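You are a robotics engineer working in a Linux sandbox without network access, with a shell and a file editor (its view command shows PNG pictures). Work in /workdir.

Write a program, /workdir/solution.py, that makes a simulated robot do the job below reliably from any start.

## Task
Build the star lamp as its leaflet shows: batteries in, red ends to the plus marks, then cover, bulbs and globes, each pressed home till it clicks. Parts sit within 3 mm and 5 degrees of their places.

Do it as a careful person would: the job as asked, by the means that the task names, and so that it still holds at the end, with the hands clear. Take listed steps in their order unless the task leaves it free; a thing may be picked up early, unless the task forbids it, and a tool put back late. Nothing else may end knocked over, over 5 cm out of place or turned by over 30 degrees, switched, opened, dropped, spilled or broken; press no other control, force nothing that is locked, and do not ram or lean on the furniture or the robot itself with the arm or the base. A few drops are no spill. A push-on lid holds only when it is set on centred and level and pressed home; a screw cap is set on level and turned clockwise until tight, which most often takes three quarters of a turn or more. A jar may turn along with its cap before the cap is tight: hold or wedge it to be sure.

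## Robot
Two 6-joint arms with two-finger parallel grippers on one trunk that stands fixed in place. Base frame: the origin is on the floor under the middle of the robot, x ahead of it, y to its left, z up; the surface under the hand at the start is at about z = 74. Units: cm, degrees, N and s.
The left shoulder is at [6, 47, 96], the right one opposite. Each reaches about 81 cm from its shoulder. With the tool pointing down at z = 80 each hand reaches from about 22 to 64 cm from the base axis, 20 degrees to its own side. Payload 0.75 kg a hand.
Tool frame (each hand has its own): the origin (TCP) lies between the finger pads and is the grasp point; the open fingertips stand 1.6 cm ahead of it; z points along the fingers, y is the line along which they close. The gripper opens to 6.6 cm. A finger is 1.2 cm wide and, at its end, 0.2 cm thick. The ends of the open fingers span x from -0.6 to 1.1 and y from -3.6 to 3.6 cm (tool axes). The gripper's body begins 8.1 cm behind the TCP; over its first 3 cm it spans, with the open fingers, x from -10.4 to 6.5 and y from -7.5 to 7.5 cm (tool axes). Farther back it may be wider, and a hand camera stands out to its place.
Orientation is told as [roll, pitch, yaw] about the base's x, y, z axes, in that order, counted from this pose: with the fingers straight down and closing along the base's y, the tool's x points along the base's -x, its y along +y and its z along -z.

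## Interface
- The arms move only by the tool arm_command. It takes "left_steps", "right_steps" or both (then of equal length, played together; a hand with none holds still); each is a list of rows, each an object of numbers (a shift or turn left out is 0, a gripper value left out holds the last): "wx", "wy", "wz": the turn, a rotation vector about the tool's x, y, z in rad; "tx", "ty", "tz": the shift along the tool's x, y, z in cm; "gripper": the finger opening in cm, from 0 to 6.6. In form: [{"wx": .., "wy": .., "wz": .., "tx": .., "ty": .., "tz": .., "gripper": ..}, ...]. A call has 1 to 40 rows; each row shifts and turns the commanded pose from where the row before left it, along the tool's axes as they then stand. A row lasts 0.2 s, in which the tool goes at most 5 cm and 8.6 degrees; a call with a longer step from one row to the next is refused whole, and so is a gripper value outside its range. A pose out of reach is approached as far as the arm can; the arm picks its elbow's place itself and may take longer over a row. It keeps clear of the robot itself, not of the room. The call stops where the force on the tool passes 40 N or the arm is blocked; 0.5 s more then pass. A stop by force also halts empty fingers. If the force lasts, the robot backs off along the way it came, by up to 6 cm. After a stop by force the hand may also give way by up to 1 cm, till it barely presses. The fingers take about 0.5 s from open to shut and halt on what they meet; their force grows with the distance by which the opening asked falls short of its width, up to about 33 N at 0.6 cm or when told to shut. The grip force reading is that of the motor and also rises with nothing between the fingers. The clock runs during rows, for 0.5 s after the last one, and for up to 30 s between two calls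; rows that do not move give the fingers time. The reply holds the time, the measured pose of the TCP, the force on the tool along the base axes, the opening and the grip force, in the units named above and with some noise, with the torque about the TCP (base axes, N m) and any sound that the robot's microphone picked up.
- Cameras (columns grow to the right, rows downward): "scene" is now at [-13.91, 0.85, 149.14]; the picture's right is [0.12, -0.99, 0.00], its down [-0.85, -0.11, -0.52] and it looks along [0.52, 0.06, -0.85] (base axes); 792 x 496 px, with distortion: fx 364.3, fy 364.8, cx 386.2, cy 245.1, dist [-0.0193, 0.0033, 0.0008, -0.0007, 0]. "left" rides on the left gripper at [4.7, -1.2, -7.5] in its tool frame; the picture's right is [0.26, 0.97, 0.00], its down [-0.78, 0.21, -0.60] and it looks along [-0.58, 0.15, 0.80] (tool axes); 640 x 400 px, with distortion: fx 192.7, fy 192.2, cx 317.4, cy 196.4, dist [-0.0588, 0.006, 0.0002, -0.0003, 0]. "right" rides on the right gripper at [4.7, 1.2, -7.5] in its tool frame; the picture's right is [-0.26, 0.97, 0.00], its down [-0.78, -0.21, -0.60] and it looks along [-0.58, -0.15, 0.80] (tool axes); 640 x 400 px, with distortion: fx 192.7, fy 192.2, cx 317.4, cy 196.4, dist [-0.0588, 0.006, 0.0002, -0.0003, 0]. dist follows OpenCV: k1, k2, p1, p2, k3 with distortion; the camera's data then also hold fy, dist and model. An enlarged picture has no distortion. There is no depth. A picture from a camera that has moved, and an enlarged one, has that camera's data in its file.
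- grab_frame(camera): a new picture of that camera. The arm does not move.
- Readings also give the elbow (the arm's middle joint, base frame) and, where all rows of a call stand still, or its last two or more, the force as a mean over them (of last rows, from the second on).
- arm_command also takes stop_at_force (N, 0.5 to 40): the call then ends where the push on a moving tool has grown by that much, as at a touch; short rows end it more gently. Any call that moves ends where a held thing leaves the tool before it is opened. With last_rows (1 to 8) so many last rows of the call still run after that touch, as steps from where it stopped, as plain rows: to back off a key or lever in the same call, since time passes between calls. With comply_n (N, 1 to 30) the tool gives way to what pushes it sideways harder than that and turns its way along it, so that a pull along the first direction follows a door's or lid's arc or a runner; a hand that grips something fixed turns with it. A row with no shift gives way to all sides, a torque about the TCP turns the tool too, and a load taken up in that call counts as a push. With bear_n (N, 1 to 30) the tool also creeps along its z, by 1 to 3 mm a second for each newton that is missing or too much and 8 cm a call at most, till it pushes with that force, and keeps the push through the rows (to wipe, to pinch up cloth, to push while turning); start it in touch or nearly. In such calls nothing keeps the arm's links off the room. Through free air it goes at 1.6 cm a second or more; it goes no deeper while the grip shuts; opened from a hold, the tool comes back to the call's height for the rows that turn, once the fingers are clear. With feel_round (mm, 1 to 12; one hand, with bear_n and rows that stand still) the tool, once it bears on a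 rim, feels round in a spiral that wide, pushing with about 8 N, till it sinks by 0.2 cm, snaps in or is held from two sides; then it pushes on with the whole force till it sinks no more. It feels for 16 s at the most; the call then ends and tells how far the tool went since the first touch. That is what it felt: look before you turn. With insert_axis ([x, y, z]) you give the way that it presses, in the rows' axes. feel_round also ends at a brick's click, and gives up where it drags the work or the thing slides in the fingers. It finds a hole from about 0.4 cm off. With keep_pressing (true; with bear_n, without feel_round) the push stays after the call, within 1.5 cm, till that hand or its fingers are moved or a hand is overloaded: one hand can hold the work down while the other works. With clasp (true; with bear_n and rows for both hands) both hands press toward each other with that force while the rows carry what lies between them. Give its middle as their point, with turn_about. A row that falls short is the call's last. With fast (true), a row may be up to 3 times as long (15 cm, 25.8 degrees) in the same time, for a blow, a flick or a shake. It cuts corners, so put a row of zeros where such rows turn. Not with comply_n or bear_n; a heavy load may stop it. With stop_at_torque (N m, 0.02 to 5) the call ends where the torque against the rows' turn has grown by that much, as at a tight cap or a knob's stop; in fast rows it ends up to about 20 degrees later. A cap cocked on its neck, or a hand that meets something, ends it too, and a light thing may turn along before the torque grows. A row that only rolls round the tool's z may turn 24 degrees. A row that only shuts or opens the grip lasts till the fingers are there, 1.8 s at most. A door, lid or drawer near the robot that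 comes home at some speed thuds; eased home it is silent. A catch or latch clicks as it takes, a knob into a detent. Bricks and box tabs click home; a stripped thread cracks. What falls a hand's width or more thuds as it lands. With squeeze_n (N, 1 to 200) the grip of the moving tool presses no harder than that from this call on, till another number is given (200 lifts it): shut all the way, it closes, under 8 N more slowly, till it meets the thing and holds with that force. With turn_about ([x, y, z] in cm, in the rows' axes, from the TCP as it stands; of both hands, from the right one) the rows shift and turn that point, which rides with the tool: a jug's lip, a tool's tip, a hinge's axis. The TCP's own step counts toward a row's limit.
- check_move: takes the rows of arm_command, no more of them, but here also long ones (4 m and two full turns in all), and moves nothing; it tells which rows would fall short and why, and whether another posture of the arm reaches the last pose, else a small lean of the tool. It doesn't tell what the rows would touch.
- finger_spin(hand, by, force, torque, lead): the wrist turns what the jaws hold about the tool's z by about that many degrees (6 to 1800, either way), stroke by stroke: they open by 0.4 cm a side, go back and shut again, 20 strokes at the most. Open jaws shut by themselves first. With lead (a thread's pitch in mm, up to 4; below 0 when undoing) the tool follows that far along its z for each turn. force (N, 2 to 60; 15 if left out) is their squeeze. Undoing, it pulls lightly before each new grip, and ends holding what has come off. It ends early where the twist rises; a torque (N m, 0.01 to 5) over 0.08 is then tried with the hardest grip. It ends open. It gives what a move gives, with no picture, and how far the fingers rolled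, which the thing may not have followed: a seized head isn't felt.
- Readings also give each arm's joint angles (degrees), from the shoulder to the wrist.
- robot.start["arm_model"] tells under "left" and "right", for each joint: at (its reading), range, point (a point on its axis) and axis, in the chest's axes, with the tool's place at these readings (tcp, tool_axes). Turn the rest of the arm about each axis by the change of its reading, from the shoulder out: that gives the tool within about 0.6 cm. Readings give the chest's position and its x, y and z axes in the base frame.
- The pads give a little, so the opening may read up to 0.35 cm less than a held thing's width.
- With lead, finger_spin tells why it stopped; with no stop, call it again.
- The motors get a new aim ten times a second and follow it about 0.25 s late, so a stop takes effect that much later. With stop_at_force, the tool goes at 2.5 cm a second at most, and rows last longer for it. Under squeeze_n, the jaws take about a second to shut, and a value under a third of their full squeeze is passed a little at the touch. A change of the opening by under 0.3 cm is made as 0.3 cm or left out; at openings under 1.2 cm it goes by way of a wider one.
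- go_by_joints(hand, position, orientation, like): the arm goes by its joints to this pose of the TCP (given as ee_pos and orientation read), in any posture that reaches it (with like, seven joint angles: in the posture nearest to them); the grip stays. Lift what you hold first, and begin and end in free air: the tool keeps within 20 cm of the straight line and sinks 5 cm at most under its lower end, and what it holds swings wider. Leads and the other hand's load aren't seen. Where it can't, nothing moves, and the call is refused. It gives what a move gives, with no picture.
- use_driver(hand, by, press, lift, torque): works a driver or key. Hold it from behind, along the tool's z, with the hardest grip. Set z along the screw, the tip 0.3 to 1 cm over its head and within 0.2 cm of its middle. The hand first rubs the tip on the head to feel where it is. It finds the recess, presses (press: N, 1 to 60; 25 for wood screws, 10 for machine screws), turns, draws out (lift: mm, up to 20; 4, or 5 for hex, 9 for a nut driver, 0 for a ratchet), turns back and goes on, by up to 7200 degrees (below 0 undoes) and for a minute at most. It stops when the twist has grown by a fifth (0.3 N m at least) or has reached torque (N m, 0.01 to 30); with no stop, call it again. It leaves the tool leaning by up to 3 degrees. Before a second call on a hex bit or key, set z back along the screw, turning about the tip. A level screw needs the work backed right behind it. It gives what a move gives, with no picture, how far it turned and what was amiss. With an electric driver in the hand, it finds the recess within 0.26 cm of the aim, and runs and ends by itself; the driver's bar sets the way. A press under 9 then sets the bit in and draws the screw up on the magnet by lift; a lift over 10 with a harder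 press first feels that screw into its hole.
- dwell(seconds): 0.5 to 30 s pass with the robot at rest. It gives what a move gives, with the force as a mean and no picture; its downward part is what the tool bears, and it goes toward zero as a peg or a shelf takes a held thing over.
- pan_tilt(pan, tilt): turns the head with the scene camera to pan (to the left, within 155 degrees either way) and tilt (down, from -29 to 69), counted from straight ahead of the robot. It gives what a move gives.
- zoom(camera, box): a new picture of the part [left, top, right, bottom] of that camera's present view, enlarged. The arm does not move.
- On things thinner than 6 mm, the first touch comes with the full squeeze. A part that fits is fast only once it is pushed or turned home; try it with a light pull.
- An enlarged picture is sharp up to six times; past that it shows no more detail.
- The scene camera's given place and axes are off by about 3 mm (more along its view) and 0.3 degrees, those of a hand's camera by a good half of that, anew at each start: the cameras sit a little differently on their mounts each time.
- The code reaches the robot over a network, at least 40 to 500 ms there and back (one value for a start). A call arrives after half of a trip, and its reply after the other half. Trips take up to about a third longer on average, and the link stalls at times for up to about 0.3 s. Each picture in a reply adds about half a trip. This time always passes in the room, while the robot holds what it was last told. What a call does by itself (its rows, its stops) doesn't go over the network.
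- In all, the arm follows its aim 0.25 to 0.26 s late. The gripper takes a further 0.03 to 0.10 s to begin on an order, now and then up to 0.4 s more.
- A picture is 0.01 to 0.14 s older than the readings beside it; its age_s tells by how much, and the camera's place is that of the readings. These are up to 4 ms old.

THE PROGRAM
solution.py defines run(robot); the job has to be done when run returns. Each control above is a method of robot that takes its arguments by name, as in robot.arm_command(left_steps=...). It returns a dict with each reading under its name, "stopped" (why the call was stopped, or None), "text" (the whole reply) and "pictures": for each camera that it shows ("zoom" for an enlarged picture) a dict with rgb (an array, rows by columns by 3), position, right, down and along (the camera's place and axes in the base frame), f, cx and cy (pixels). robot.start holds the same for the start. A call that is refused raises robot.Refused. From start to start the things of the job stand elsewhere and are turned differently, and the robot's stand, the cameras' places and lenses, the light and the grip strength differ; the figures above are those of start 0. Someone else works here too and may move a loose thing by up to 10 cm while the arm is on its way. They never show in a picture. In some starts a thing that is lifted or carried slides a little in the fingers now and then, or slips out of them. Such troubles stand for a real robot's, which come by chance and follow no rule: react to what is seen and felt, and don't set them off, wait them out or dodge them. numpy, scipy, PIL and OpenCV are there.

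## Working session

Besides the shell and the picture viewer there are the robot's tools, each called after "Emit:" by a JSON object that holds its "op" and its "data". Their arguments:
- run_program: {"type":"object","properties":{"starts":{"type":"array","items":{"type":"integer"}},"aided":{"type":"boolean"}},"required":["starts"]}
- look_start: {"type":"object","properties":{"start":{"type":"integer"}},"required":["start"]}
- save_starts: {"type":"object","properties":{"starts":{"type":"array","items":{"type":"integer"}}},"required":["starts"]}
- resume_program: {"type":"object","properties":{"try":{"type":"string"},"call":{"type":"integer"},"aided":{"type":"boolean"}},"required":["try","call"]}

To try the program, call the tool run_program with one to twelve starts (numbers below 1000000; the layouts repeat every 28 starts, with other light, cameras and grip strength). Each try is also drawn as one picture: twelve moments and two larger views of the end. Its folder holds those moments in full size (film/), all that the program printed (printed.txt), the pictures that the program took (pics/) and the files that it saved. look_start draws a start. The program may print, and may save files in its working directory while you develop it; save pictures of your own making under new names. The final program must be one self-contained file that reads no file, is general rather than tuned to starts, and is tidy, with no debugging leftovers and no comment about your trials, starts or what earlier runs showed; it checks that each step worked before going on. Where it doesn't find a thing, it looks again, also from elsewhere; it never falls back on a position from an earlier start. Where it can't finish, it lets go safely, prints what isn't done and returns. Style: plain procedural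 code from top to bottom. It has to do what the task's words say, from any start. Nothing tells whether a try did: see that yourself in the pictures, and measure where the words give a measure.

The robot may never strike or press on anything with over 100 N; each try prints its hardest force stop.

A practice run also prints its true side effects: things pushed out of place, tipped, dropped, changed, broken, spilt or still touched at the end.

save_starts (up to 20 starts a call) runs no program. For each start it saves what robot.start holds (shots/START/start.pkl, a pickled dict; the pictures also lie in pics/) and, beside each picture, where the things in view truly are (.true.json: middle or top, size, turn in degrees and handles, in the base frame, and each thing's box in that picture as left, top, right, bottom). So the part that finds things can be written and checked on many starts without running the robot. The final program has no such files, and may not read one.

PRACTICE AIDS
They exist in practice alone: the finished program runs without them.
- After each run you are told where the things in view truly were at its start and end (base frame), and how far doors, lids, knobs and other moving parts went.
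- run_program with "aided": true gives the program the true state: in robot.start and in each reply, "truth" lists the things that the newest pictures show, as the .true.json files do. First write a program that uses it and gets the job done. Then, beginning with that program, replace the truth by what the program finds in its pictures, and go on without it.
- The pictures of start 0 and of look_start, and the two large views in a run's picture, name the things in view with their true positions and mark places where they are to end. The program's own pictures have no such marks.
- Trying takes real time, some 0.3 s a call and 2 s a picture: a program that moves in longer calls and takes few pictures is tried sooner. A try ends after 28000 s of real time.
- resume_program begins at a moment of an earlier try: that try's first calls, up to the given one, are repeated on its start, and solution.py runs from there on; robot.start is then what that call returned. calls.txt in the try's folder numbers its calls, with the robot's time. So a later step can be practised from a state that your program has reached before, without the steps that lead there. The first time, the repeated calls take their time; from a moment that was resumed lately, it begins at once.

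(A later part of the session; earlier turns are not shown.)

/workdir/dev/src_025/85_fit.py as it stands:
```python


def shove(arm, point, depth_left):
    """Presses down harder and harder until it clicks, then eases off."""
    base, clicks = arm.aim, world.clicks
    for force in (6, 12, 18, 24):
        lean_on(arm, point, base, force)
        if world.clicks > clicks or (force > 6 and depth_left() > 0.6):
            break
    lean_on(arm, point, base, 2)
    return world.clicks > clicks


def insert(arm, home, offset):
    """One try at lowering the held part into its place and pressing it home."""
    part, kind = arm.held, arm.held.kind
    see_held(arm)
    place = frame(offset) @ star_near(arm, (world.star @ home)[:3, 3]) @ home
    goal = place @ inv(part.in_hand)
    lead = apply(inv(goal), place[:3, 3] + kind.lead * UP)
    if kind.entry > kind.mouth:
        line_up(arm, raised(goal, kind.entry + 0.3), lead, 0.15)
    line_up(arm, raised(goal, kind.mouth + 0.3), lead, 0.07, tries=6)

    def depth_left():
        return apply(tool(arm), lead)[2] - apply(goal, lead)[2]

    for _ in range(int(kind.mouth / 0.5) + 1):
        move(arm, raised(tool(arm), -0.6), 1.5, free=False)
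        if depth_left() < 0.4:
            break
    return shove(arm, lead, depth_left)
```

```bash
cd /workdir; ls; wc -l dev/src/*.py dev/hooks.py; cat dev/src/10_geometry.py dev/src/20_arm.py
```

```text
dev
pics
runs
shots
solution.py
start0
tr.py
   85 dev/src/10_geometry.py
  173 dev/src/20_arm.py
  182 dev/src/30_vision.py
  106 dev/src/35_shapes.py
   82 dev/src/38_kinds.py
  100 dev/src/50_terrain.py
  139 dev/src/60_star.py
  146 dev/src/62_survey.py
  119 dev/src/70_plan.py
  130 dev/src/80_act.py
   70 dev/src/85_fit.py
   91 dev/src/90_main.py
  118 dev/hooks.py
 1541 total
"""Builds the star lamp: batteries, cover, bulbs and globes, each pressed home.

Lengths are in cm, forces in N, angles in radians; poses are 4x4 matrices in the base frame.
"""
from types import SimpleNamespace as Record

import cv2
import numpy as np
from numpy.linalg import inv, norm
from scipy.optimize import linprog
from scipy.spatial.transform import Rotation

DEG = np.pi / 180
UP = np.array([0.0, 0.0, 1.0])
world = Record()


class Setback(Exception):
    """A step did not work out and has to be tried afresh."""


# ---------------------------------------------------------------- geometry

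def unit(v):
    return v / np.maximum(norm(v, axis=-1, keepdims=True), 1e-9)


def frame(position=(0, 0, 0), axes=np.eye(3)):
    pose = np.eye(4)
    pose[:3, :3], pose[:3, 3] = axes, position
    return pose


def turn(axis, angle):
    """Poses turned about a coordinate axis, one for each angle."""
    pose = np.tile(np.eye(4), np.shape(angle) + (1, 1))
    i, j = (axis + 1) % 3, (axis + 2) % 3
    pose[..., i, i] = pose[..., j, j] = np.cos(angle)
    pose[..., j, i], pose[..., i, j] = np.sin(angle), -np.sin(angle)
    return pose


def twist(x):
    return frame(x[:3], cv2.Rodrigues(np.array(x[3:6], float))[0])


def untwist(pose):
    return np.r_[pose[:3, 3], Rotation.from_matrix(pose[:3, :3]).as_rotvec()]


def nudged(pose, x):
    """The pose shifted and turned about its own origin, along the outer axes."""
    return frame(pose[:3, 3] + x[:3], twist(x)[:3, :3] @ pose[:3, :3])


def difference(pose, other):
    """The nudge that takes other to pose."""
    return untwist(frame(pose[:3, 3] - other[:3, 3], pose[:3, :3] @ other[:3, :3].T))


def raised(pose, height):
    return frame(UP * height) @ pose


def apply(pose, points):
    return np.asarray(points) @ np.swapaxes(pose[..., :3, :3], -1, -2) + (
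        pose[:3, 3] if pose.ndim == 2 else pose[..., None, :3, 3])


def slope(function, x, step=1e-5):
    """The Jacobian of a function at x."""
    value = function(x)
    return np.stack([(function(x + h) - value) / step for h in np.eye(len(x)) * step], -1)


def lathe(profile, count=32):
    """Points on a body of revolution about z, given as (radius, height) pairs."""
    angles = np.arange(count) * 2 * np.pi / count
    return np.array([[r * np.cos(a), r * np.sin(a), z] for r, z in profile for a in angles])


def rectangle(half_x, half_y, z=0.0):
    return np.array([[half_x, half_y, z], [-half_x, half_y, z], [-half_x, -half_y, z], [half_x, -half_y, z]])


# ---------------------------------------------------------------- arms

LINKS = [(2, (0, 0, 0)), (1, (5.955, 0, 30)), (1, (0, 0, 30)), (2, (0, 0, 0)), (1, (0, 0, 0)), (2, (0, 0, 19.97))]
LOWEST = np.array([-165, -60, 24, -160, 10, -165]) * DEG
HIGHEST = np.array([165, 66, 160, 160, 118, 165]) * DEG
STIFFNESS = np.array([15000, 26500, 22700, 4500, 3700, 1040])      # N cm per radian
REVERSAL = np.array([0.06, 0.15, 0.1, 0.2, 0.2, 0.3]) * DEG       # a step this big takes up a joint's friction
SHOULDER = np.eye(6)[1]
OPEN = 6.6


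def joint_frames(arm, q):
    """The frames of the six joints, then that of the tool."""
    pose, frames = frame(arm.shoulder), []
    for (axis, link), angle in zip(LINKS, np.moveaxis(q, -1, 0)):
        frames.append(pose @ turn(axis, angle))
        pose = frames[-1] @ frame(link)
    return frames + [pose]


def forward(arm, q):
    return joint_frames(arm, q)[-1]


def inverse(arm, pose):
    """Joint angles for tool poses; NaN where they are out of reach."""
    upper, bend = np.hypot(5.955, 30), np.arctan2(5.955, 30)
    wrist = pose[..., :3, 3] - pose[..., :3, 2] * LINKS[5][1][2] - arm.shoulder
    radius, span = norm(wrist[..., :2], axis=-1), norm(wrist, axis=-1)
    with np.errstate(invalid="ignore"):
        lift = np.arccos((upper ** 2 + span ** 2 - 900) / (2 * upper * span))
        fold = np.arccos((upper ** 2 + 900 - span ** 2) / (60 * upper))
    waist = np.arctan2(wrist[..., 1], wrist[..., 0])
    shoulder, elbow = np.arctan2(radius, wrist[..., 2]) - lift - bend, np.pi - fold + bend
    m = turn(1, -shoulder - elbow) @ turn(2, -waist) @ pose
    return np.stack([waist, shoulder, elbow, np.arctan2(m[..., 1, 2], m[..., 0, 2]),
                     np.arccos(np.clip(m[..., 2, 2], -1, 1)), np.arctan2(m[..., 2, 1], -m[..., 2, 0])], -1)


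def joint_errors(arm):
    return world.errors[arm.slot][:6]


def tool(arm):
    """Where the tool truly is."""
    return forward(arm, arm.q + joint_errors(arm))


def joints_for(arm, pose):
    return inverse(arm, pose) - joint_errors(arm)


def listen(reply):
    heard = str(reply.get("heard"))
    world.clicks += heard.count("snap") + heard.count("click")
    world.pops += heard.count("pop")
    return reply


def take_readings(reply):
    for arm in world.arms:
        axes = Rotation.from_euler("xyz", reply[arm.side + "_orientation"], degrees=True).as_matrix()
        arm.read = frame(reply[arm.side + "_ee_pos"], axes @ np.diag([-1, 1, -1]))
        arm.q = inverse(arm, arm.read)
        arm.width = reply[arm.side + "_width"]
        arm.force = reply[arm.side + "_force"]
    return listen(reply)


def friction(arm, q):
    """How far each joint's aim leads it: the middle and the half width of its dead band."""
    reach = norm(forward(arm, q)[:2, 3] - arm.shoulder[:2])
    middle = np.array([0, 0.65 - 0.021 * reach, 0, 0, 0, 0]) * DEG
    return middle + arm.bias, np.array([0.14, 0.75 + 0.008 * reach, 0.3, 0.2, 0.25, 0.2]) * DEG


def send(arm, aims, grip=None):
    """Plays a list of joint aims, a row each, or several where the step is too long for one."""
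    rows, last = [], forward(arm, arm.aim)
    for pose in forward(arm, np.array(aims)):
        whole = difference(pose, last)
        count = int(max(norm(whole[:3]) / 4.8, norm(whole[3:]) / 0.145)) + 1
        for _ in range(count):
            step = last[:3, :3].T @ whole.reshape(2, 3).T / count
            rows.append(dict(zip(("tx", "ty", "tz", "wx", "wy", "wz"), step.T.ravel().round(6).tolist())))
            last = nudged(last, whole / count)
    if grip is not None:
        rows[0]["gripper"] = float(grip)
    for first in range(0, len(rows), 40):
        reply = take_readings(world.robot.arm_command(**{arm.side + "_steps": rows[first:first + 40]}))
        if reply["stopped"]:
            arm.aim = arm.q
            raise Setback(f"the {arm.side} arm was stopped: {reply['stopped']}")
    arm.aim = aims[-1]


def follow(arm, path, grip=None, free=True):
    """Moves along joint angles, leading each joint by its friction, which is learnt in free air."""
    start = last = arm.q
    middle, band = friction(arm, start)
    way, aims = np.clip((arm.aim - start - middle) / band, -1, 1), []
    for q in path:
        way = np.clip(way + (q - last) / REVERSAL, -1, 1)
        middle, band = friction(arm, q)
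        aims.append(q + middle + way * band)
        last = q
    send(arm, aims, grip)
    if free:
        miss = arm.aim - arm.q - middle
        sliding = (np.abs(way) == 1) & (np.abs(arm.q - start) > REVERSAL)
        arm.bias += 0.7 * (miss - np.where(sliding, way * band, np.clip(miss, -band, band)))


def eased(count):
    """Shares of a way that begin and end slowly."""
    share = np.arange(1, count + 1) / count
    return share - 0.11 * np.sin(2 * np.pi * share)


def sweep(arm, first, last, pace=1.0):
    """Rows from one set of joint angles to another."""
    poses = forward(arm, np.linspace(first, last, 9))
    steps = np.array([difference(b, a) for a, b in zip(poses, poses[1:])])
    rows = max(norm(steps[:, :3], axis=1).sum() / 3.2, norm(steps[:, 3:], axis=1).sum() / 0.11) / pace
    return [first + (last - first) * share for share in eased(int(rows) + 2)]


def line(arm, pose, speed):
    """Rows along the straight line to a pose, at about that many cm a second."""
    start = tool(arm)
    whole = difference(pose, start)
    count = int(max(norm(whole[:3]), 10 * norm(whole[3:])) / speed / 0.2) + 1
    path = joints_for(arm, np.array([nudged(start, whole * share) for share in eased(count)]))
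    if not (np.abs(np.diff(np.vstack([arm.q, path]), axis=0)) < 0.6).all():
        raise Setback("a straight move is out of reach")
    return list(path)


def move(arm, pose, speed=6.0, grip=None, free=True):
    follow(arm, line(arm, pose, speed), grip, free)


def set_fingers(arm, opening):
    send(arm, [arm.aim], opening)


def levers(arm, point):
    """How a point of the tool moves as each joint turns."""
    return slope(lambda q: apply(forward(arm, q), point), arm.q)


def dip(arm, point, depth):
    """Lowers a point of the tool by the shoulder alone, since each joint that moves adds its own error."""
    step = SHOULDER * depth / -levers(arm, point)[2, 1]
    follow(arm, [arm.q + step * share for share in eased(int(abs(depth) / 0.3) + 2)], free=False)


def line_up(arm, pose, point, within, way=-UP, tries=4):
    """Comes down to a pose in small steps, until a point of the tool is that near to its way there."""
    move(arm, frame(-0.25 * way) @ pose, 3)
    for _ in range(tries):
        miss = apply(tool(arm), point) - apply(pose, point)
        if norm(miss + way * miss[2]) < within:
            break
        move(arm, frame(-max(miss[2] - 0.1, -0.1) * way) @ pose)


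def lean_on(arm, point, force):
    """Presses straight down at a point of the tool; with no force, the arm rests where it is."""
    give = -force * levers(arm, point)[2] / STIFFNESS
    middle, band = friction(arm, arm.q)
    aim = arm.q + middle + give + band * np.clip(give / REVERSAL, -1, 1)
    send(arm, [arm.aim + (aim - arm.aim) * share for share in eased(3)])
```

```bash
cd /workdir; cat dev/src/80_act.py dev/src/85_fit.py dev/src/90_main.py
```

```text
# ---------------------------------------------------------------- taking and placing

TIP = np.array([0.365, 0, 1.6])


def reach_over(arm, pose, grip=None):
    goal = joints_for(arm, pose)
    if np.isnan(goal).any():
        raise Setback("the place is out of reach")
    travel(arm, goal, grip, 0.7 if arm.held else 1.0)


def grasp(arm, pose, grip):
    """Comes down on a thing from the hover above it and shuts the fingers on it."""
    move(arm, raised(pose, 2.3), 5, grip.opening)
    line_up(arm, raised(pose, 1.5), TIP, 0.3 * (grip.opening - grip.width) / 2)
    move(arm, pose, 2.5, free=False)
    height = tool(arm)[2, 3] - pose[2, 3]
    if height > 0.1:
        dip(arm, TIP, min(height, 0.4))
    set_fingers(arm, 0)
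    if not grip.width - 0.5 < arm.width < grip.width + 0.25:
        raise Setback("the fingers did not get hold")


def see_held(arm):
    """Measures how the part sits in the fingers; it may have slid downward."""
    part, kind = arm.held, arm.held.kind
    size = np.ptp(np.vstack(kind.solids), axis=0).max()
    picture = hide_fingers(look(arm, apply(tool(arm), part.in_hand[:3, 3]), 3 + 1.6 * size))
    spread = variances(0.25, 0.06, 0.25, 0.02, kind.sway, 0.02)
    tries = [fit_part(picture, kind, frame(-slid * tool(arm)[2, :3] * (1, 0, 1)) @ part.in_hand, spread, 0.03 * picture.f,
                      eye_in_hand(picture)) for slid in (0, 0.4, 0.8, -0.4)]
    seen = max(tries, key=lambda result: result.count * result.share)
    if seen.share < 0.5:
        raise Setback(f"the {kind.name} is not in the fingers as it should be")
    part.in_hand = seen.pose


def seize(arm, part, grip, hold):
    """Looks at a part from the hover above it and grasps it."""
    kind = part.kind
    use(arm)
    reach_over(arm, raised(part.pose @ hold, HOVER), OPEN)
    world.attempt = part.pose @ hold
    picture = hide_fingers(look(arm, part.pose[:3, 3], 8 + 4 * kind.blur))
    spread = variances(0.7, 0.7, 0.2, 0.7 * kind.sway, 0.7 * kind.sway, 0.15 * (kind is not GLOBE) + 0.001)
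    tries = [fit_part(picture, kind, frame(shift) @ part.pose, spread, 0.05 * picture.f)
             for shift in [(0, 0, 0), *SPOKES[::2] * 0.6]]
    seen = max(tries, key=lambda result: result.count)
    if seen.share < 0.6:
        raise Setback(f"the {kind.name} is not where it was")
    grasp(arm, seen.pose @ hold, grip)
    part.width, part.in_hand = grip.width, inv(tool(arm)) @ seen.pose
    part.in_hand[1, 3] = inv(hold)[1, 3]


def take(plan):
    arm, part = plan.arm, plan.part
    seize(arm, part, plan.grip, plan.hold)
    arm.held, world.parts = part, [other for other in world.parts if other is not part]
    move(arm, raised(tool(arm), HOVER), 5)
    see_held(arm)


def let_go(arm, width):
    lean_on(arm, TIP, 0)
    set_fingers(arm, width + 0.6)
    arm.held = None
    move(arm, raised(tool(arm), HOVER), 5)


def lay_down(arm, poses):
    """Leaves the held part in the easiest of these poses."""
    part = arm.held
    poses = np.reshape(poses, (-1, 1, 4, 4)) @ part.kind.spins
    costs = hand_costs(terrain(), poses @ inv(part.in_hand), [part.width + 0.6] * len(poses), [arm])[0]
    if not np.isfinite(costs).any():
        raise Setback(f"there is no place to lay the {part.kind.name} down")
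    part.pose = poses[np.unravel_index(np.argmin(costs), costs.shape)]
    goal = part.pose @ inv(part.in_hand)
    use(arm)
    reach_over(arm, raised(goal, HOVER))
    move(arm, raised(goal, 0.9), 4)
    move(arm, raised(goal, 0.3), 2, free=False)
    dip(arm, TIP, tool(arm)[2, 3] - goal[2, 3] + 0.2)
    part.pose[:2, 3] = (tool(arm) @ part.in_hand)[:2, 3]
    world.parts.append(part)
    let_go(arm, part.width + 0.4)


def star_near(arm, at):
    """The star's pose as this arm has to aim at it, from a wide picture and a closer one about that point."""
    found = None
    for span in (60, 24):
        picture = hide_fingers(look(arm, at, span))
        if arm.held:
            held = inv(eye_in_hand(picture)) @ arm.held.in_hand
            picture.hidden += [apply(held, solid) for solid in arm.held.kind.solids]
        seen = see_star(picture)
        found = found if seen is None else eye(picture) @ seen
    if found is None:
        raise Setback("the star is not where it was")
    return found


def slide_star(goal):
    """Slides the star over the board by a bare socket or by the cover's knob."""
    if world.filled["cover"] and world.filled["bulb"]:
        handles, grips = COVER.seats, COVER.grips
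    else:
        handles, grips = [frame(socket) for socket in SOCKETS], knob_grips(0.15)
    maps, costs = terrain(), []
    for handle in handles:
        poses = tool_poses(COVER, handle, grips)
        costs.append(hand_costs(maps, world.star @ poses, [grip.opening for grip in grips], world.arms)
                     + [strain(arm, goal @ poses) for arm in world.arms] + [[grip.cost] for grip in grips])
    if not np.isfinite(np.min(costs)):
        raise Setback("no hand reaches the star")
    handle, side, grip, spin = np.unravel_index(np.argmin(costs), np.shape(costs))
    arm, hold = world.arms[side], handles[handle] @ COVER.spins[spin] @ grips[grip].pose
    use(arm)
    reach_over(arm, raised(world.star @ hold, HOVER), OPEN)
    grasp(arm, star_near(arm, world.star[:3, 3]) @ hold, grips[grip])
    move(arm, goal @ inv(world.star) @ tool(arm), 4, free=False)
    world.star = goal
    let_go(arm, grips[grip].width + 0.4)
    find_star()



# ---------------------------------------------------------------- setting parts in

def bring(arm):
    """Carries the held part over the best seat. Returns the seat and the part's pose there, in the star's frame."""
    part, kind, maps = arm.held, arm.held.kind, terrain()
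    grips, seats = [Record(pose=inv(part.in_hand), width=part.width, fits=True)], empty_seats(kind)
    costs = np.array([seating_costs(maps, kind, seat, grips, [arm])[0, 0] - 0.5 * min(hardship(maps, kind, seat), 5)
                      for seat in seats])
    if not np.isfinite(costs.min()):
        raise Setback(f"the {kind.name} cannot be set in as it is held")
    row, spin = np.unravel_index(np.argmin(costs), costs.shape)
    home = kind.seats[seats[row]] @ kind.spins[spin]
    world.attempt = world.star @ home @ inv(part.in_hand)
    use(arm)
    reach_over(arm, raised(world.attempt, kind.entry + 1.5))
    return seats[row], home


def press(arm, point):
    """Presses down harder and harder until it clicks. Tells whether it did, and stayed so."""
    clicks, pops = world.clicks, world.pops
    for force in (11, 16, 20, 24):
        lean_on(arm, point, force)
        if world.clicks - clicks > world.pops - pops:
            break
    lean_on(arm, point, 0)
    home = world.clicks - clicks > world.pops - pops
    world.pops -= min(world.clicks - clicks - home, world.pops - pops)
    return home


def insert(arm, home, offset):
    """One try at lowering the held part into its place and pressing it home."""
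    part, kind = arm.held, arm.held.kind
    see_held(arm)
    place = frame(offset) @ star_near(arm, (world.star @ home)[:3, 3]) @ home
    goal = place @ inv(part.in_hand)
    lead = apply(inv(goal), place[:3, 3] + kind.lead * UP)

    def height():
        return apply(tool(arm), lead)[2] - apply(goal, lead)[2]

    if kind.entry > kind.mouth and height() > kind.entry:
        line_up(arm, raised(goal, kind.entry + 0.2), lead, 0.2)
    way = levers(arm, lead)[:, 1] / -levers(arm, lead)[2, 1]
    line_up(arm, frame(-0.4 * way) @ raised(goal, kind.mouth), lead, 0.07, way, 6)
    doubt_star(0.25, 1.2 * DEG)
    dip(arm, lead, height() - kind.mouth + 0.45)
    if kind.mouth > height() + 0.25 > 1.25:
        move(arm, raised(goal, 0.5), 1.5, free=False)
    clicks = world.clicks
    lean_on(arm, lead, 5)
    if world.clicks > clicks or (height() < 0.5 * kind.mouth + 0.3 and press(arm, lead)):
        return True
    move(arm, raised(tool(arm), kind.mouth + 0.9 - height()), 2, free=False)
    return False


def set_in(arm):
    """Sets the held part into the star, with the aim shifted a little where it does not go in."""
    kind = arm.held.kind
    seat, home = bring(arm)
    for offset in np.vstack([np.zeros((2, 3)), 0.16 * SPOKES[[0, 5, 8, 2]]]):
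        if insert(arm, home, offset):
            world.filled[kind.name].append(seat)
            let_go(arm, arm.width + 0.1)
            return
    raise Setback(f"the {kind.name} does not go in")


# ---------------------------------------------------------------- the job

PATIENCE = 10       # setbacks in a row


def get_clear():
    """Notes what the hands still hold, opens the others and lifts them off the work."""
    for arm in world.arms:
        if not arm.parked:
            lean_on(arm, TIP, 0)
        if arm.held:
            set_fingers(arm, 0)
            if arm.width < 0.6 * arm.held.width:
                arm.held = None
        if clearance(terrain(), apply(tool(arm), hand_points(arm.width))).min() < 1.6:
            if not arm.held:
                set_fingers(arm, min(arm.width + 0.6, OPEN))
            if np.isfinite(strain(arm, raised(tool(arm), HOVER))):
                move(arm, raised(tool(arm), HOVER), 4, free=False)


def take_stock():
    """Gets the arms and the knowledge of the table ready for the next step."""
    get_clear()
    if not all(arm.calibrated for arm in world.arms):
        find_star()
        for arm in world.arms:
            if not arm.calibrated:
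                calibrate(arm)
        find_star()
        read_marks()
    survey()


def advance(kind, setbacks):
    """Takes the next step with a part of that kind."""
    goal = star_goal()
    holder = next((arm for arm in world.arms if arm.held), None)
    if holder and holder.held.kind is kind and goal is None and setbacks == 1:
        set_in(holder)
    elif holder:
        lay_down(holder, stopovers(terrain(), holder.held.kind))
    elif goal is not None:
        slide_star(goal)
    elif not loose_parts(kind):
        search(kind)
    else:
        plan = choose(kind)
        if not np.isfinite(plan.cost):
            raise Setback(f"no hand can take a {kind.name}")
        take(plan)
        if plan.stopover is None:
            set_in(plan.arm)
        else:
            lay_down(plan.arm, plan.stopover)


def finish():
    """Lays down what is still held, clears the hands away and tells what is left to do."""
    try:
        get_clear()
        for arm in world.arms:
            if arm.held:
                lay_down(arm, stopovers(terrain(), arm.held.kind))
            park(arm)
    except (Setback, world.robot.Refused) as reason:
        print(f"The hands could not be cleared away: {reason}.")
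    left = [f"{len(empty_seats(kind))} x {kind.name}" for kind in KINDS if empty_seats(kind)]
    print("Not done: " + ", ".join(left) + "." if left else "The lamp is built: every part has clicked home.")


def run(robot):
    wake(robot)
    setbacks, ready = 0, False
    while setbacks < PATIENCE and any(empty_seats(kind) for kind in KINDS):
        fitted = len(fitted_parts())
        try:
            if not ready:
                take_stock()
            ready, world.attempt = True, None
            advance(next(kind for kind in KINDS if empty_seats(kind)), setbacks)
        except (Setback, robot.Refused) as reason:
            print(f"Setback: {reason}.")
            setbacks, ready = setbacks + 1, False
            if world.attempt is not None:
                world.failures.append(world.attempt)
        if len(fitted_parts()) > fitted:
            setbacks = 0
    finish()
```

```bash
cd /workdir; cat dev/src/30_vision.py dev/src/35_shapes.py dev/src/38_kinds.py
```

```text
# ---------------------------------------------------------------- pictures and edge fitting

# An edge is sought as a rise in a mix of channels: brightness in three colours, and hues, which shadows leave alone.
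RED, GREEN, BLUE, REDDISH, GREENISH, BLUISH = np.eye(6)
GREY, ANY = (RED + GREEN + BLUE) / 3, np.zeros(6)
SCENE, STAR = slice(24, 30), slice(30, 36)      # where their errors stand, behind those of the arms


def camera_pose(data):
    axes = np.array([data["right"], data["down"], data["along"]]).T
    return frame(data["position"], Rotation.from_matrix(axes).as_matrix())


def look(arm=None, at=None, span=None):
    """A picture from an arm's camera or the scene camera: whole, or so many cm wide about a point."""
    lens = world.lenses[arm.side if arm else "scene"]
    size = np.array(lens.size, float)
    middle, half = size / 2, size / 2
    if at is not None:
        local = apply(inv(tool(arm) @ arm.mount if arm else lens.pose), at)
        half = half * np.clip(lens.f * span / max(local[2], 1) / size[0], 1 / 6, 1)
        middle = np.clip(pixels(lens, local), half, size - half)
    box = np.r_[middle - half, middle + half].tolist()
    data = listen(world.robot.zoom(camera=arm.side if arm else "scene", box=box))["pictures"]["zoom"]
    lens.pose = camera_pose(data)
    return Record(arm=arm, f=data["f"], cx=data["cx"], cy=data["cy"], size=data["rgb"].shape[1::-1],
                  image=cv2.GaussianBlur(data["rgb"].astype(np.float32), (0, 0), 0.8), hidden=[],
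                  pose=arm.mount if arm else lens.pose, q=arm and arm.q, width=arm and arm.width)


def eye(picture, errors=None):
    """Where the camera truly was."""
    errors = world.errors if errors is None else errors
    if not picture.arm:
        return nudged(picture.pose, errors[SCENE])
    own = errors[picture.arm.slot]
    return forward(picture.arm, picture.q + own[:6]) @ nudged(picture.pose, own[6:])


def eye_in_hand(picture):
    return nudged(picture.pose, world.errors[picture.arm.slot][6:])


def pixels(picture, points):
    return points[..., :2] / np.maximum(points[..., 2:], 0.5) * picture.f + [picture.cx, picture.cy]


def in_view(picture, uv, border=4):
    return ((uv > border) & (uv < np.array(picture.size) - 1 - border)).all(-1)


def colours_at(picture, uv):
    u, v = np.moveaxis(np.atleast_3d(uv.T).T if uv.ndim == 2 else uv, -1, 0).astype(np.float32)
    found = cv2.remap(picture.image, u, v, cv2.INTER_LINEAR, borderMode=cv2.BORDER_REPLICATE)
    return found.reshape(uv.shape[:-1] + (3,))


def channels(rgb):
    total = rgb.sum(-1, keepdims=True)
    return np.concatenate([rgb, 300 * (rgb - total / 3) / (0.4 * total + 200)], -1)


def on_level(picture, uv, height):
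    """The points at that height which these pixels show."""
    pose = eye(picture)
    ray = np.c_[(np.atleast_2d(uv) - [picture.cx, picture.cy]) / picture.f, np.ones(len(np.atleast_2d(uv)))]
    ray = ray @ pose[:3, :3].T
    return pose[:3, 3] + ray * (np.reshape(height, (-1, 1)) - pose[2, 3]) / np.minimum(ray[:, 2:], -1e-3)


def covered(picture, uv, solid, margin):
    """Which pixels lie on a convex solid, given by points in the camera's frame."""
    hull = cv2.convexHull(pixels(picture, solid).astype(np.float32))[:, 0]
    normals = unit(np.roll(hull, -1, 0) - hull)[:, ::-1] * [1, -1]
    return (uv @ normals.T - (hull * normals).sum(1)).max(1) < margin


def outline(picture, pose, solid, colour):
    """Edge points round a convex solid: places, outward normals, and the colour that rises outward."""
    uv = pixels(picture, apply(pose, solid))
    hull = cv2.convexHull(uv.astype(np.float32), returnPoints=False)[:, 0]
    hull = np.r_[hull, hull[0]]
    sides = np.diff(uv[hull], axis=0)
    along = np.r_[0, np.cumsum(norm(sides, axis=1))]
    count = int(np.clip(along[-1] / 5, 14, 80))
    at = (np.arange(count) + 0.5) / count * along[-1]
    points = np.stack([np.interp(at, along, solid[hull, axis]) for axis in range(3)], 1)
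    normals = unit(sides[np.searchsorted(along, at) - 1])[:, ::-1] * [1, -1]
    return points, normals, np.tile(colour, (count, 1))


def segment(picture, pose, first, last, side, colour):
    """Edge points along a straight edge, across which the colour rises toward that side."""
    ends = apply(pose, [first, last])
    count = int(np.clip(norm(np.subtract(*pixels(picture, ends))) / 7, 2, 24))
    plane = np.cross(*ends)
    normal = unit(plane[:2]) * np.sign(plane @ pose[:3, :3] @ side)
    points = first + np.outer((np.arange(count) + 0.8) / (count + 0.6), last - first)
    return points, np.tile(normal, (count, 1)), np.tile(colour, (count, 1))


def ring(picture, pose, radius, height, colour):
    """Edge points on the near half of a band round a body of revolution; the colour rises toward its +z."""
    points = lathe([(radius, height)], 24)
    points = points[(unit(inv(pose)[:3, 3] - points) * points)[:, :2].sum(1) > 0.12 * radius]
    planes = np.cross(apply(pose, points), np.cross(UP, points) @ pose[:3, :3].T)
    normals = unit(planes[:, :2]) * np.sign(planes @ pose[:3, 2])[:, None]
    return points, normals, np.tile(colour, (len(points), 1))


def beside(picture, pose, edges, solid, margin=1):
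    """The edge points that do not fall on that solid."""
    return only(edges, ~covered(picture, pixels(picture, apply(pose, edges[0])), apply(pose, solid), margin))


def joined(edges):
    return [np.concatenate(column) for column in zip(*edges)]


def only(edges, wanted):
    return [column[wanted] for column in edges]


def find_edges(picture, uv, normals, colours, reach):
    """How far along each normal the colour rises most, and whether that is an edge at all."""
    steps = np.arange(-reach - 2, reach + 2.01, 0.5)
    values = channels(colours_at(picture, uv[:, None] + steps[:, None] * normals[:, None]))
    change, steps = values[:, 6:] - values[:, :-6], steps[3:-3]
    rise = np.where(colours.any(1)[:, None], np.einsum("ijk,ik->ij", change, colours), 0.7 * norm(change, axis=-1))
    peaks = rise[:, 1:-1] >= np.maximum(rise[:, 2:], rise[:, :-2])
    best = 1 + np.argmax(peaks * (rise * (1 - 0.4 * (steps / reach) ** 2))[:, 1:-1], 1)
    before, peak, after = (rise[np.arange(len(best)), best + shift] for shift in (-1, 0, 1))
    found = (peak > 12) & (peak >= before) & (peak >= after)
    return steps[best] + 0.25 * (after - before) / np.maximum(2 * peak - before - after, 1e-3) * found, found


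def fit(views, edges, place, spread, reach, start=None):
    """Fits a model's edges to pictures.

    views are (picture, camera pose) pairs; place(x) gives the model's pose, with x = 0 expected
    within the covariance spread; reach is how many pixels off the edges may be at first.
    """
    x = np.zeros(len(spread)) if start is None else np.array(start, float)
    prior = inv(spread)
    reaches = [reach * 0.7 ** step for step in range(9) if reach * 0.7 ** step > 3.5] + [3, 3]
    for reach in np.round(reaches):
        matches, expected = [], 0
        for picture, camera in views:
            inward = inv(camera)
            pose = inward @ place(x)
            model = edges(picture, pose)
            local = apply(pose, model[0])
            uv = pixels(picture, local)
            shown = in_view(picture, uv) & (local[:, 2] > 1)
            for solid in picture.hidden:
                shown &= ~covered(picture, uv, solid, 2 + picture.f / 150)
            if shown.any():
                points, normals, colours, uv = only(list(model) + [uv], shown)
                offsets, found = find_edges(picture, uv, normals, colours, reach)
                matches.append([picture, inward] + only([points, normals, uv + normals * offsets[:, None]], found))
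                expected += shown.sum()

        def misses(x):
            pose = place(x)
            return np.concatenate([[]] + [((pixels(picture, apply(inward @ pose, points)) - seen) * normals).sum(1)
                                          for picture, inward, points, normals, seen in matches])

        miss, gradient, step = misses(x), slope(misses, x), np.zeros(len(x))
        for share in (0.6, 0.36, 0.24, 0.18, 0.15):
            scale = max(reach * share, 1.0)
            weights = 1 / (1 + ((miss + gradient @ step) / scale) ** 2) ** 2 / max(scale, 2) ** 2
            certainty = gradient.T @ (gradient * weights[:, None]) + prior
            step = np.linalg.solve(certainty, -gradient.T @ (weights * miss) - prior @ x)
        x = x + step
    good = np.sum(np.abs(miss + gradient @ step) < 1.5)
    return Record(x=x, pose=place(x), spread=inv(certainty), count=good, share=good / max(expected, 10))


def variances(*deviations):
    return np.diag(np.hstack(deviations) ** 2)


# ---------------------------------------------------------------- shapes

# The star's frame lies in the middle of its top face, x toward a tip.
STAR_HEIGHT, RIM_HEIGHT, SOCKET_HEIGHT = 2.7, 0.53, 0.99
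SPOKES = turn(2, np.arange(10) * 36 * DEG)[:, :3, 0]
CORNERS = SPOKES * np.tile([12.5, 6.214], 5)[:, None]
FLANKS = unit(np.cross(np.roll(CORNERS, -1, 0) - CORNERS, UP))
FACE = CORNERS * (1 - 0.323 / (FLANKS[0] @ CORNERS[0]))
SOCKETS = SPOKES[::2] * 7.95
SOCKET = lathe([(0.9, 0), (0.9, 0.825), (0.735, SOCKET_HEIGHT)])
BAY, BAY_DEPTH = rectangle(3.065, 2.618), 2.4

BOARD, BOARD_HEIGHT = rectangle(16.9, 39.8), 0.9
STANDS = [lathe([(1, 0), (1, 1)]) + (x, y, 0) for x, y in ((-5, 20.25), (-5, 25.75), (-11, 17.5), (-11, 23), (-11, 28.5))]
PIPS = [rectangle(0.15, 0.3, 0.3) + (x, y, 0) for x in (-5.7, -7.3, -11.2, -12.8) for y in (-17.2, -20.8)]
LEAFLET = np.vstack([rectangle(0.1, 18.5) + (17.5, 0, 0), rectangle(5, 18.5) + (22.5, 0, 26)])


def finger_section(z, width):
    """The corners of the finger on the tool's +y side, at that place along it."""
    back = 1.6 - z
    inner, outer = width / 2 + min(0.107 * back, 0.4), width / 2 + 0.18 + 0.478 * back
    return [[x, y, z] for x in (-0.135 - 0.375 * back, 0.865 + 0.183 * back) for y in (inner, outer)]


def fingers(width, base=-6.0):
    finger = np.array(finger_section(1.6, width) + finger_section(base, width))
    return [finger, finger * [1, -1, 1]]


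def hide_fingers(picture):
    picture.hidden += [apply(inv(eye_in_hand(picture)), finger) for finger in fingers(picture.width)]
    return picture


def finger_edges(picture, pose):
    edges = joined([outline(picture, pose, finger, GREY) for finger in fingers(picture.width, -0.4)])
    return only(edges, edges[0][:, 2] > -0.2)


def star_edges(picture, pose):
    """The rim's two sides, the bay's mouth and the sockets, as far as they are still bare."""
    viewer, edges = inv(pose)[:3, 3], []
    for i, flank in enumerate(FLANKS):
        ends = [i, (i + 1) % 10]
        inner = FACE[ends] + UP * RIM_HEIGHT * ((viewer - FACE[i]) @ flank > 0)
        edges.append(segment(picture, pose, *inner, -flank, BLUE))
        if (viewer - CORNERS[i]) @ flank < 0:
            edges.append(segment(picture, pose, *(CORNERS[ends] + UP * RIM_HEIGHT), flank, BLUE))
    if world.filled["cover"]:
        points, normals, colours = cover_edges(picture, pose @ COVER.seats[0])
        edges.append((apply(COVER.seats[0], points), normals, colours))
    else:
        edges += [segment(picture, pose, BAY[i], BAY[i - 1], BAY[i] + BAY[i - 1], GREEN) for i in range(4)]
    edges = joined(edges)
    for socket in SOCKETS:
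        edges = beside(picture, pose, edges, SOCKET + socket, 3)
    return joined([edges] + [outline(picture, pose, SOCKET + socket, GREEN)
                             for i, socket in enumerate(SOCKETS) if i not in world.filled["globe"]])


def board_edges(picture, pose):
    return joined([segment(picture, pose, a + (b - a) * share, a + (b - a) * (share + 0.25), a + b, REDDISH - BLUISH)
                   for a, b in zip(BOARD, np.roll(BOARD, 1, 0)) for share in np.arange(4) / 4]
                  + [outline(picture, pose, stand, BLUISH - REDDISH) for stand in STANDS])


# Batteries and bulbs have their frames in the middle, z toward the red end or the glass. A globe's frame
# lies in the middle of its ball, the cover's in the top of its plate, z up.
CELL_BODY = lathe([(0.715, -2.5), (0.715, 2.4)])
GLASS = lathe([(0.65, -0.47), (0.65, 0.8), (0.55, 1.1), (0.28, 1.3)])
STEM = lathe([(0.365, -1.3), (0.465, -1.2), (0.465, -0.47)])
BALL = lathe([(1.6 * np.cos(angle), 1.6 * np.sin(angle)) for angle in np.linspace(-0.7, 1.5, 13)])
NECK = lathe([(1.2, -2.1), (1.2, -1.05)])
PLATE = np.vstack([rectangle(3.5, 3), rectangle(3.5, 3, -0.1)])
LIP = rectangle(3.0, 2.55, -0.6)
KNOB = lathe([(0.88, 0), (0.88, 1.3), (0.76, 1.42)])


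def white_edge(picture):
    """In the hand's shadow, white may be darker than what lies behind it."""
    return ANY if picture.arm else -BLUE


def battery_edges(picture, pose):
    points, normals, colours = outline(picture, pose, CELL_BODY, REDDISH - GREENISH)
    colours[points[:, 2] > 1.53] *= -1
    return joined([(points, normals, colours), ring(picture, pose, 0.715, 1.53, REDDISH - GREENISH)])


def bulb_edges(picture, pose):
    glass = outline(picture, pose, GLASS, BLUISH)
    glass[2][glass[0][:, 2] < -0.04] = white_edge(picture)
    stem = [beside(picture, pose, outline(picture, pose, STEM, ANY), GLASS)] if picture.arm else []
    return joined([beside(picture, pose, glass, STEM), ring(picture, pose, 0.65, -0.04, -BLUISH)] + stem)


def globe_edges(picture, pose):
    return joined([beside(picture, pose, outline(picture, pose, BALL, white_edge(picture)), NECK),
                   beside(picture, pose, outline(picture, pose, NECK, ANY), BALL)])


def cover_edges(picture, pose):
    return joined([beside(picture, pose, outline(picture, pose, PLATE, GREENISH - REDDISH), KNOB),
                   outline(picture, pose, KNOB, BLUISH)])


# ---------------------------------------------------------------- the kinds of parts

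def spun(count, pose=np.eye(4), whole=2 * np.pi):
    return turn(2, np.arange(count) * whole / count) @ pose


def grip_at(point, pitch, width, gap, cost, depth=1.6, roll=0.0, spin=0.0):
    """A way to hold a part: the tool's pose in its frame, with that depth of the pads at the point.

    At pitch 0 the fingers point down the part's z; a pitch above 0 brings the camera toward that end.
    """
    pose = turn(2, spin) @ frame(point) @ turn(1, np.pi + pitch) @ turn(2, roll) @ frame((-0.365, 0, -depth))
    return Record(pose=pose, width=width, opening=width + 2 * gap, cost=cost, fits=roll == 0)


def side_grip(along, pitch, width, gap, cost, roll=0.0):
    """Holds a cylinder that lies on its side, the fingertips just clear of the ground."""
    return grip_at((-np.sign(pitch) * (0.52 - 0.5 * abs(np.cos(pitch))), 0, along), pitch, width, gap, cost, roll=roll)


def knob_grips(height):
    return [grip_at((-0.4 * np.sin(pitch), 0, height + 0.5 * abs(np.sin(pitch))), pitch, 1.8, 0.5, 2 * pitch ** 2, spin=spin)
            for pitch in np.arange(-42, 43, 7) * DEG for spin in np.arange(0, 180, 15) * DEG]


def whitish(c):
    """Pixels without a hue that are brighter than the others of their sort nearby."""
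    blue = c @ BLUE
    plain = (np.abs(c @ (REDDISH - GREENISH)) < 16) & (c @ BLUISH > -18) & (blue > 70)
    usual = (blue * plain).sum() / max(plain.sum(), 1)
    around = (cv2.blur(blue * plain, (111, 111)) + 0.2 * usual) / (cv2.blur(1.0 * plain, (111, 111)) + 0.2)
    return plain & (blue > 1.15 * around)


# hue tells a kind's pixels; blur is the size of their patch and mark its middle. rests are the ways a part may lie
# about and underside what it then lies on. spins leave it looking the same. seats are its places in the star.
# On its way there it begins to enter at the height entry, and its point at the height lead has to pass a narrow
# opening at the height mouth.
LYING = turn(1, np.pi / 2)
BATTERY = Record(
    name="battery", solids=[CELL_BODY], edges=battery_edges, hue=lambda c: c @ (GREENISH - REDDISH) > 28,
    blur=0.8, mark=-0.4 * UP, rests=spun(12, LYING), spins=spun(36),
    underside=lathe([(0.715, z) for z in np.linspace(-2.45, 2.35, 17)]),
    grips=[side_grip(along, sign * pitch, 1.43, gap, 2 * np.cos(pitch) ** 2 + 0.5 * abs(along) + 0.8 - gap)
           for sign in (1, -1) for pitch in np.arange(55, 126, 7) * DEG for along in (0, -0.8, 0.8) for gap in (0.4, 0.8)],
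    seats=[frame((x, 0, -1.2)) @ turn(2, -np.pi / 2) @ LYING for x in (1.27, -1.27)], entry=1.9, mouth=1.9, lead=0, sway=0.06)
COVER = Record(
    name="cover", solids=[PLATE, KNOB], edges=cover_edges,
    hue=lambda c: (c @ (REDDISH - GREENISH) > 40) & (c @ (BLUISH - GREENISH) > -5),
    blur=1.8, mark=0 * UP, rests=spun(8, whole=np.pi), spins=spun(2),
    underside=np.vstack([np.linspace(LIP, np.roll(LIP, 1, 0), 24).reshape(-1, 3), PLATE - 0.1 * UP]),
    grips=knob_grips(0.2), seats=[frame(0.25 * UP)], entry=0.4, mouth=0.4, lead=-0.6, sway=0.04)
BULB = Record(
    name="bulb", solids=[GLASS, STEM], edges=bulb_edges, hue=lambda c: (c @ BLUISH < -55) & (c @ GREENISH > 3),
    blur=0.4, mark=0.6 * UP, rests=spun(12, LYING), spins=spun(36),
    underside=lathe([(0.65, z) for z in np.linspace(-0.45, 0.8, 5)]),
    grips=[side_grip(0.1, pitch, 1.3, gap, 0.7 - gap)
           for pitch in np.r_[36:55:3, 62:120:14, -47, -62:-120:-14] * DEG for gap in (0.3, 0.7)]
    + [side_grip(0, np.pi / 2, 2.6, 0.4, 1.5, roll) for roll in (-np.pi / 2, np.pi / 2)],
    seats=[frame(socket + (SOCKET_HEIGHT + 0.47) * UP) for socket in SOCKETS], entry=0.83, mouth=0.83, lead=-1.3, sway=0.025)
GLOBE = Record(
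    name="globe", solids=[BALL, NECK], edges=globe_edges, hue=whitish,
    blur=0.8, mark=0 * UP, rests=[np.eye(4), *spun(8, turn(1, 79 * DEG))], spins=spun(36),
    underside=np.vstack([BALL, NECK]),
    grips=[grip_at((0, 0, 0), pitch, 3.2, gap, 1 - gap, 0.95) for pitch in np.arange(-60, 61, 6) * DEG for gap in (0.5, 1.0)],
    seats=[frame(socket + 2.1 * UP) for socket in SOCKETS], entry=2.8, mouth=1.0, lead=-2.1, sway=0.005)
KINDS = [BATTERY, COVER, BULB, GLOBE]


def fitted_parts():
    return [Record(kind=kind, seat=seat, pose=world.star @ kind.seats[seat])
            for kind in KINDS for seat in world.filled[kind.name]]


def empty_seats(kind):
    return [seat for seat in range(len(kind.seats)) if seat not in world.filled[kind.name]]


def loose_parts(kind):
    return [part for part in world.parts if part.kind is kind]
```

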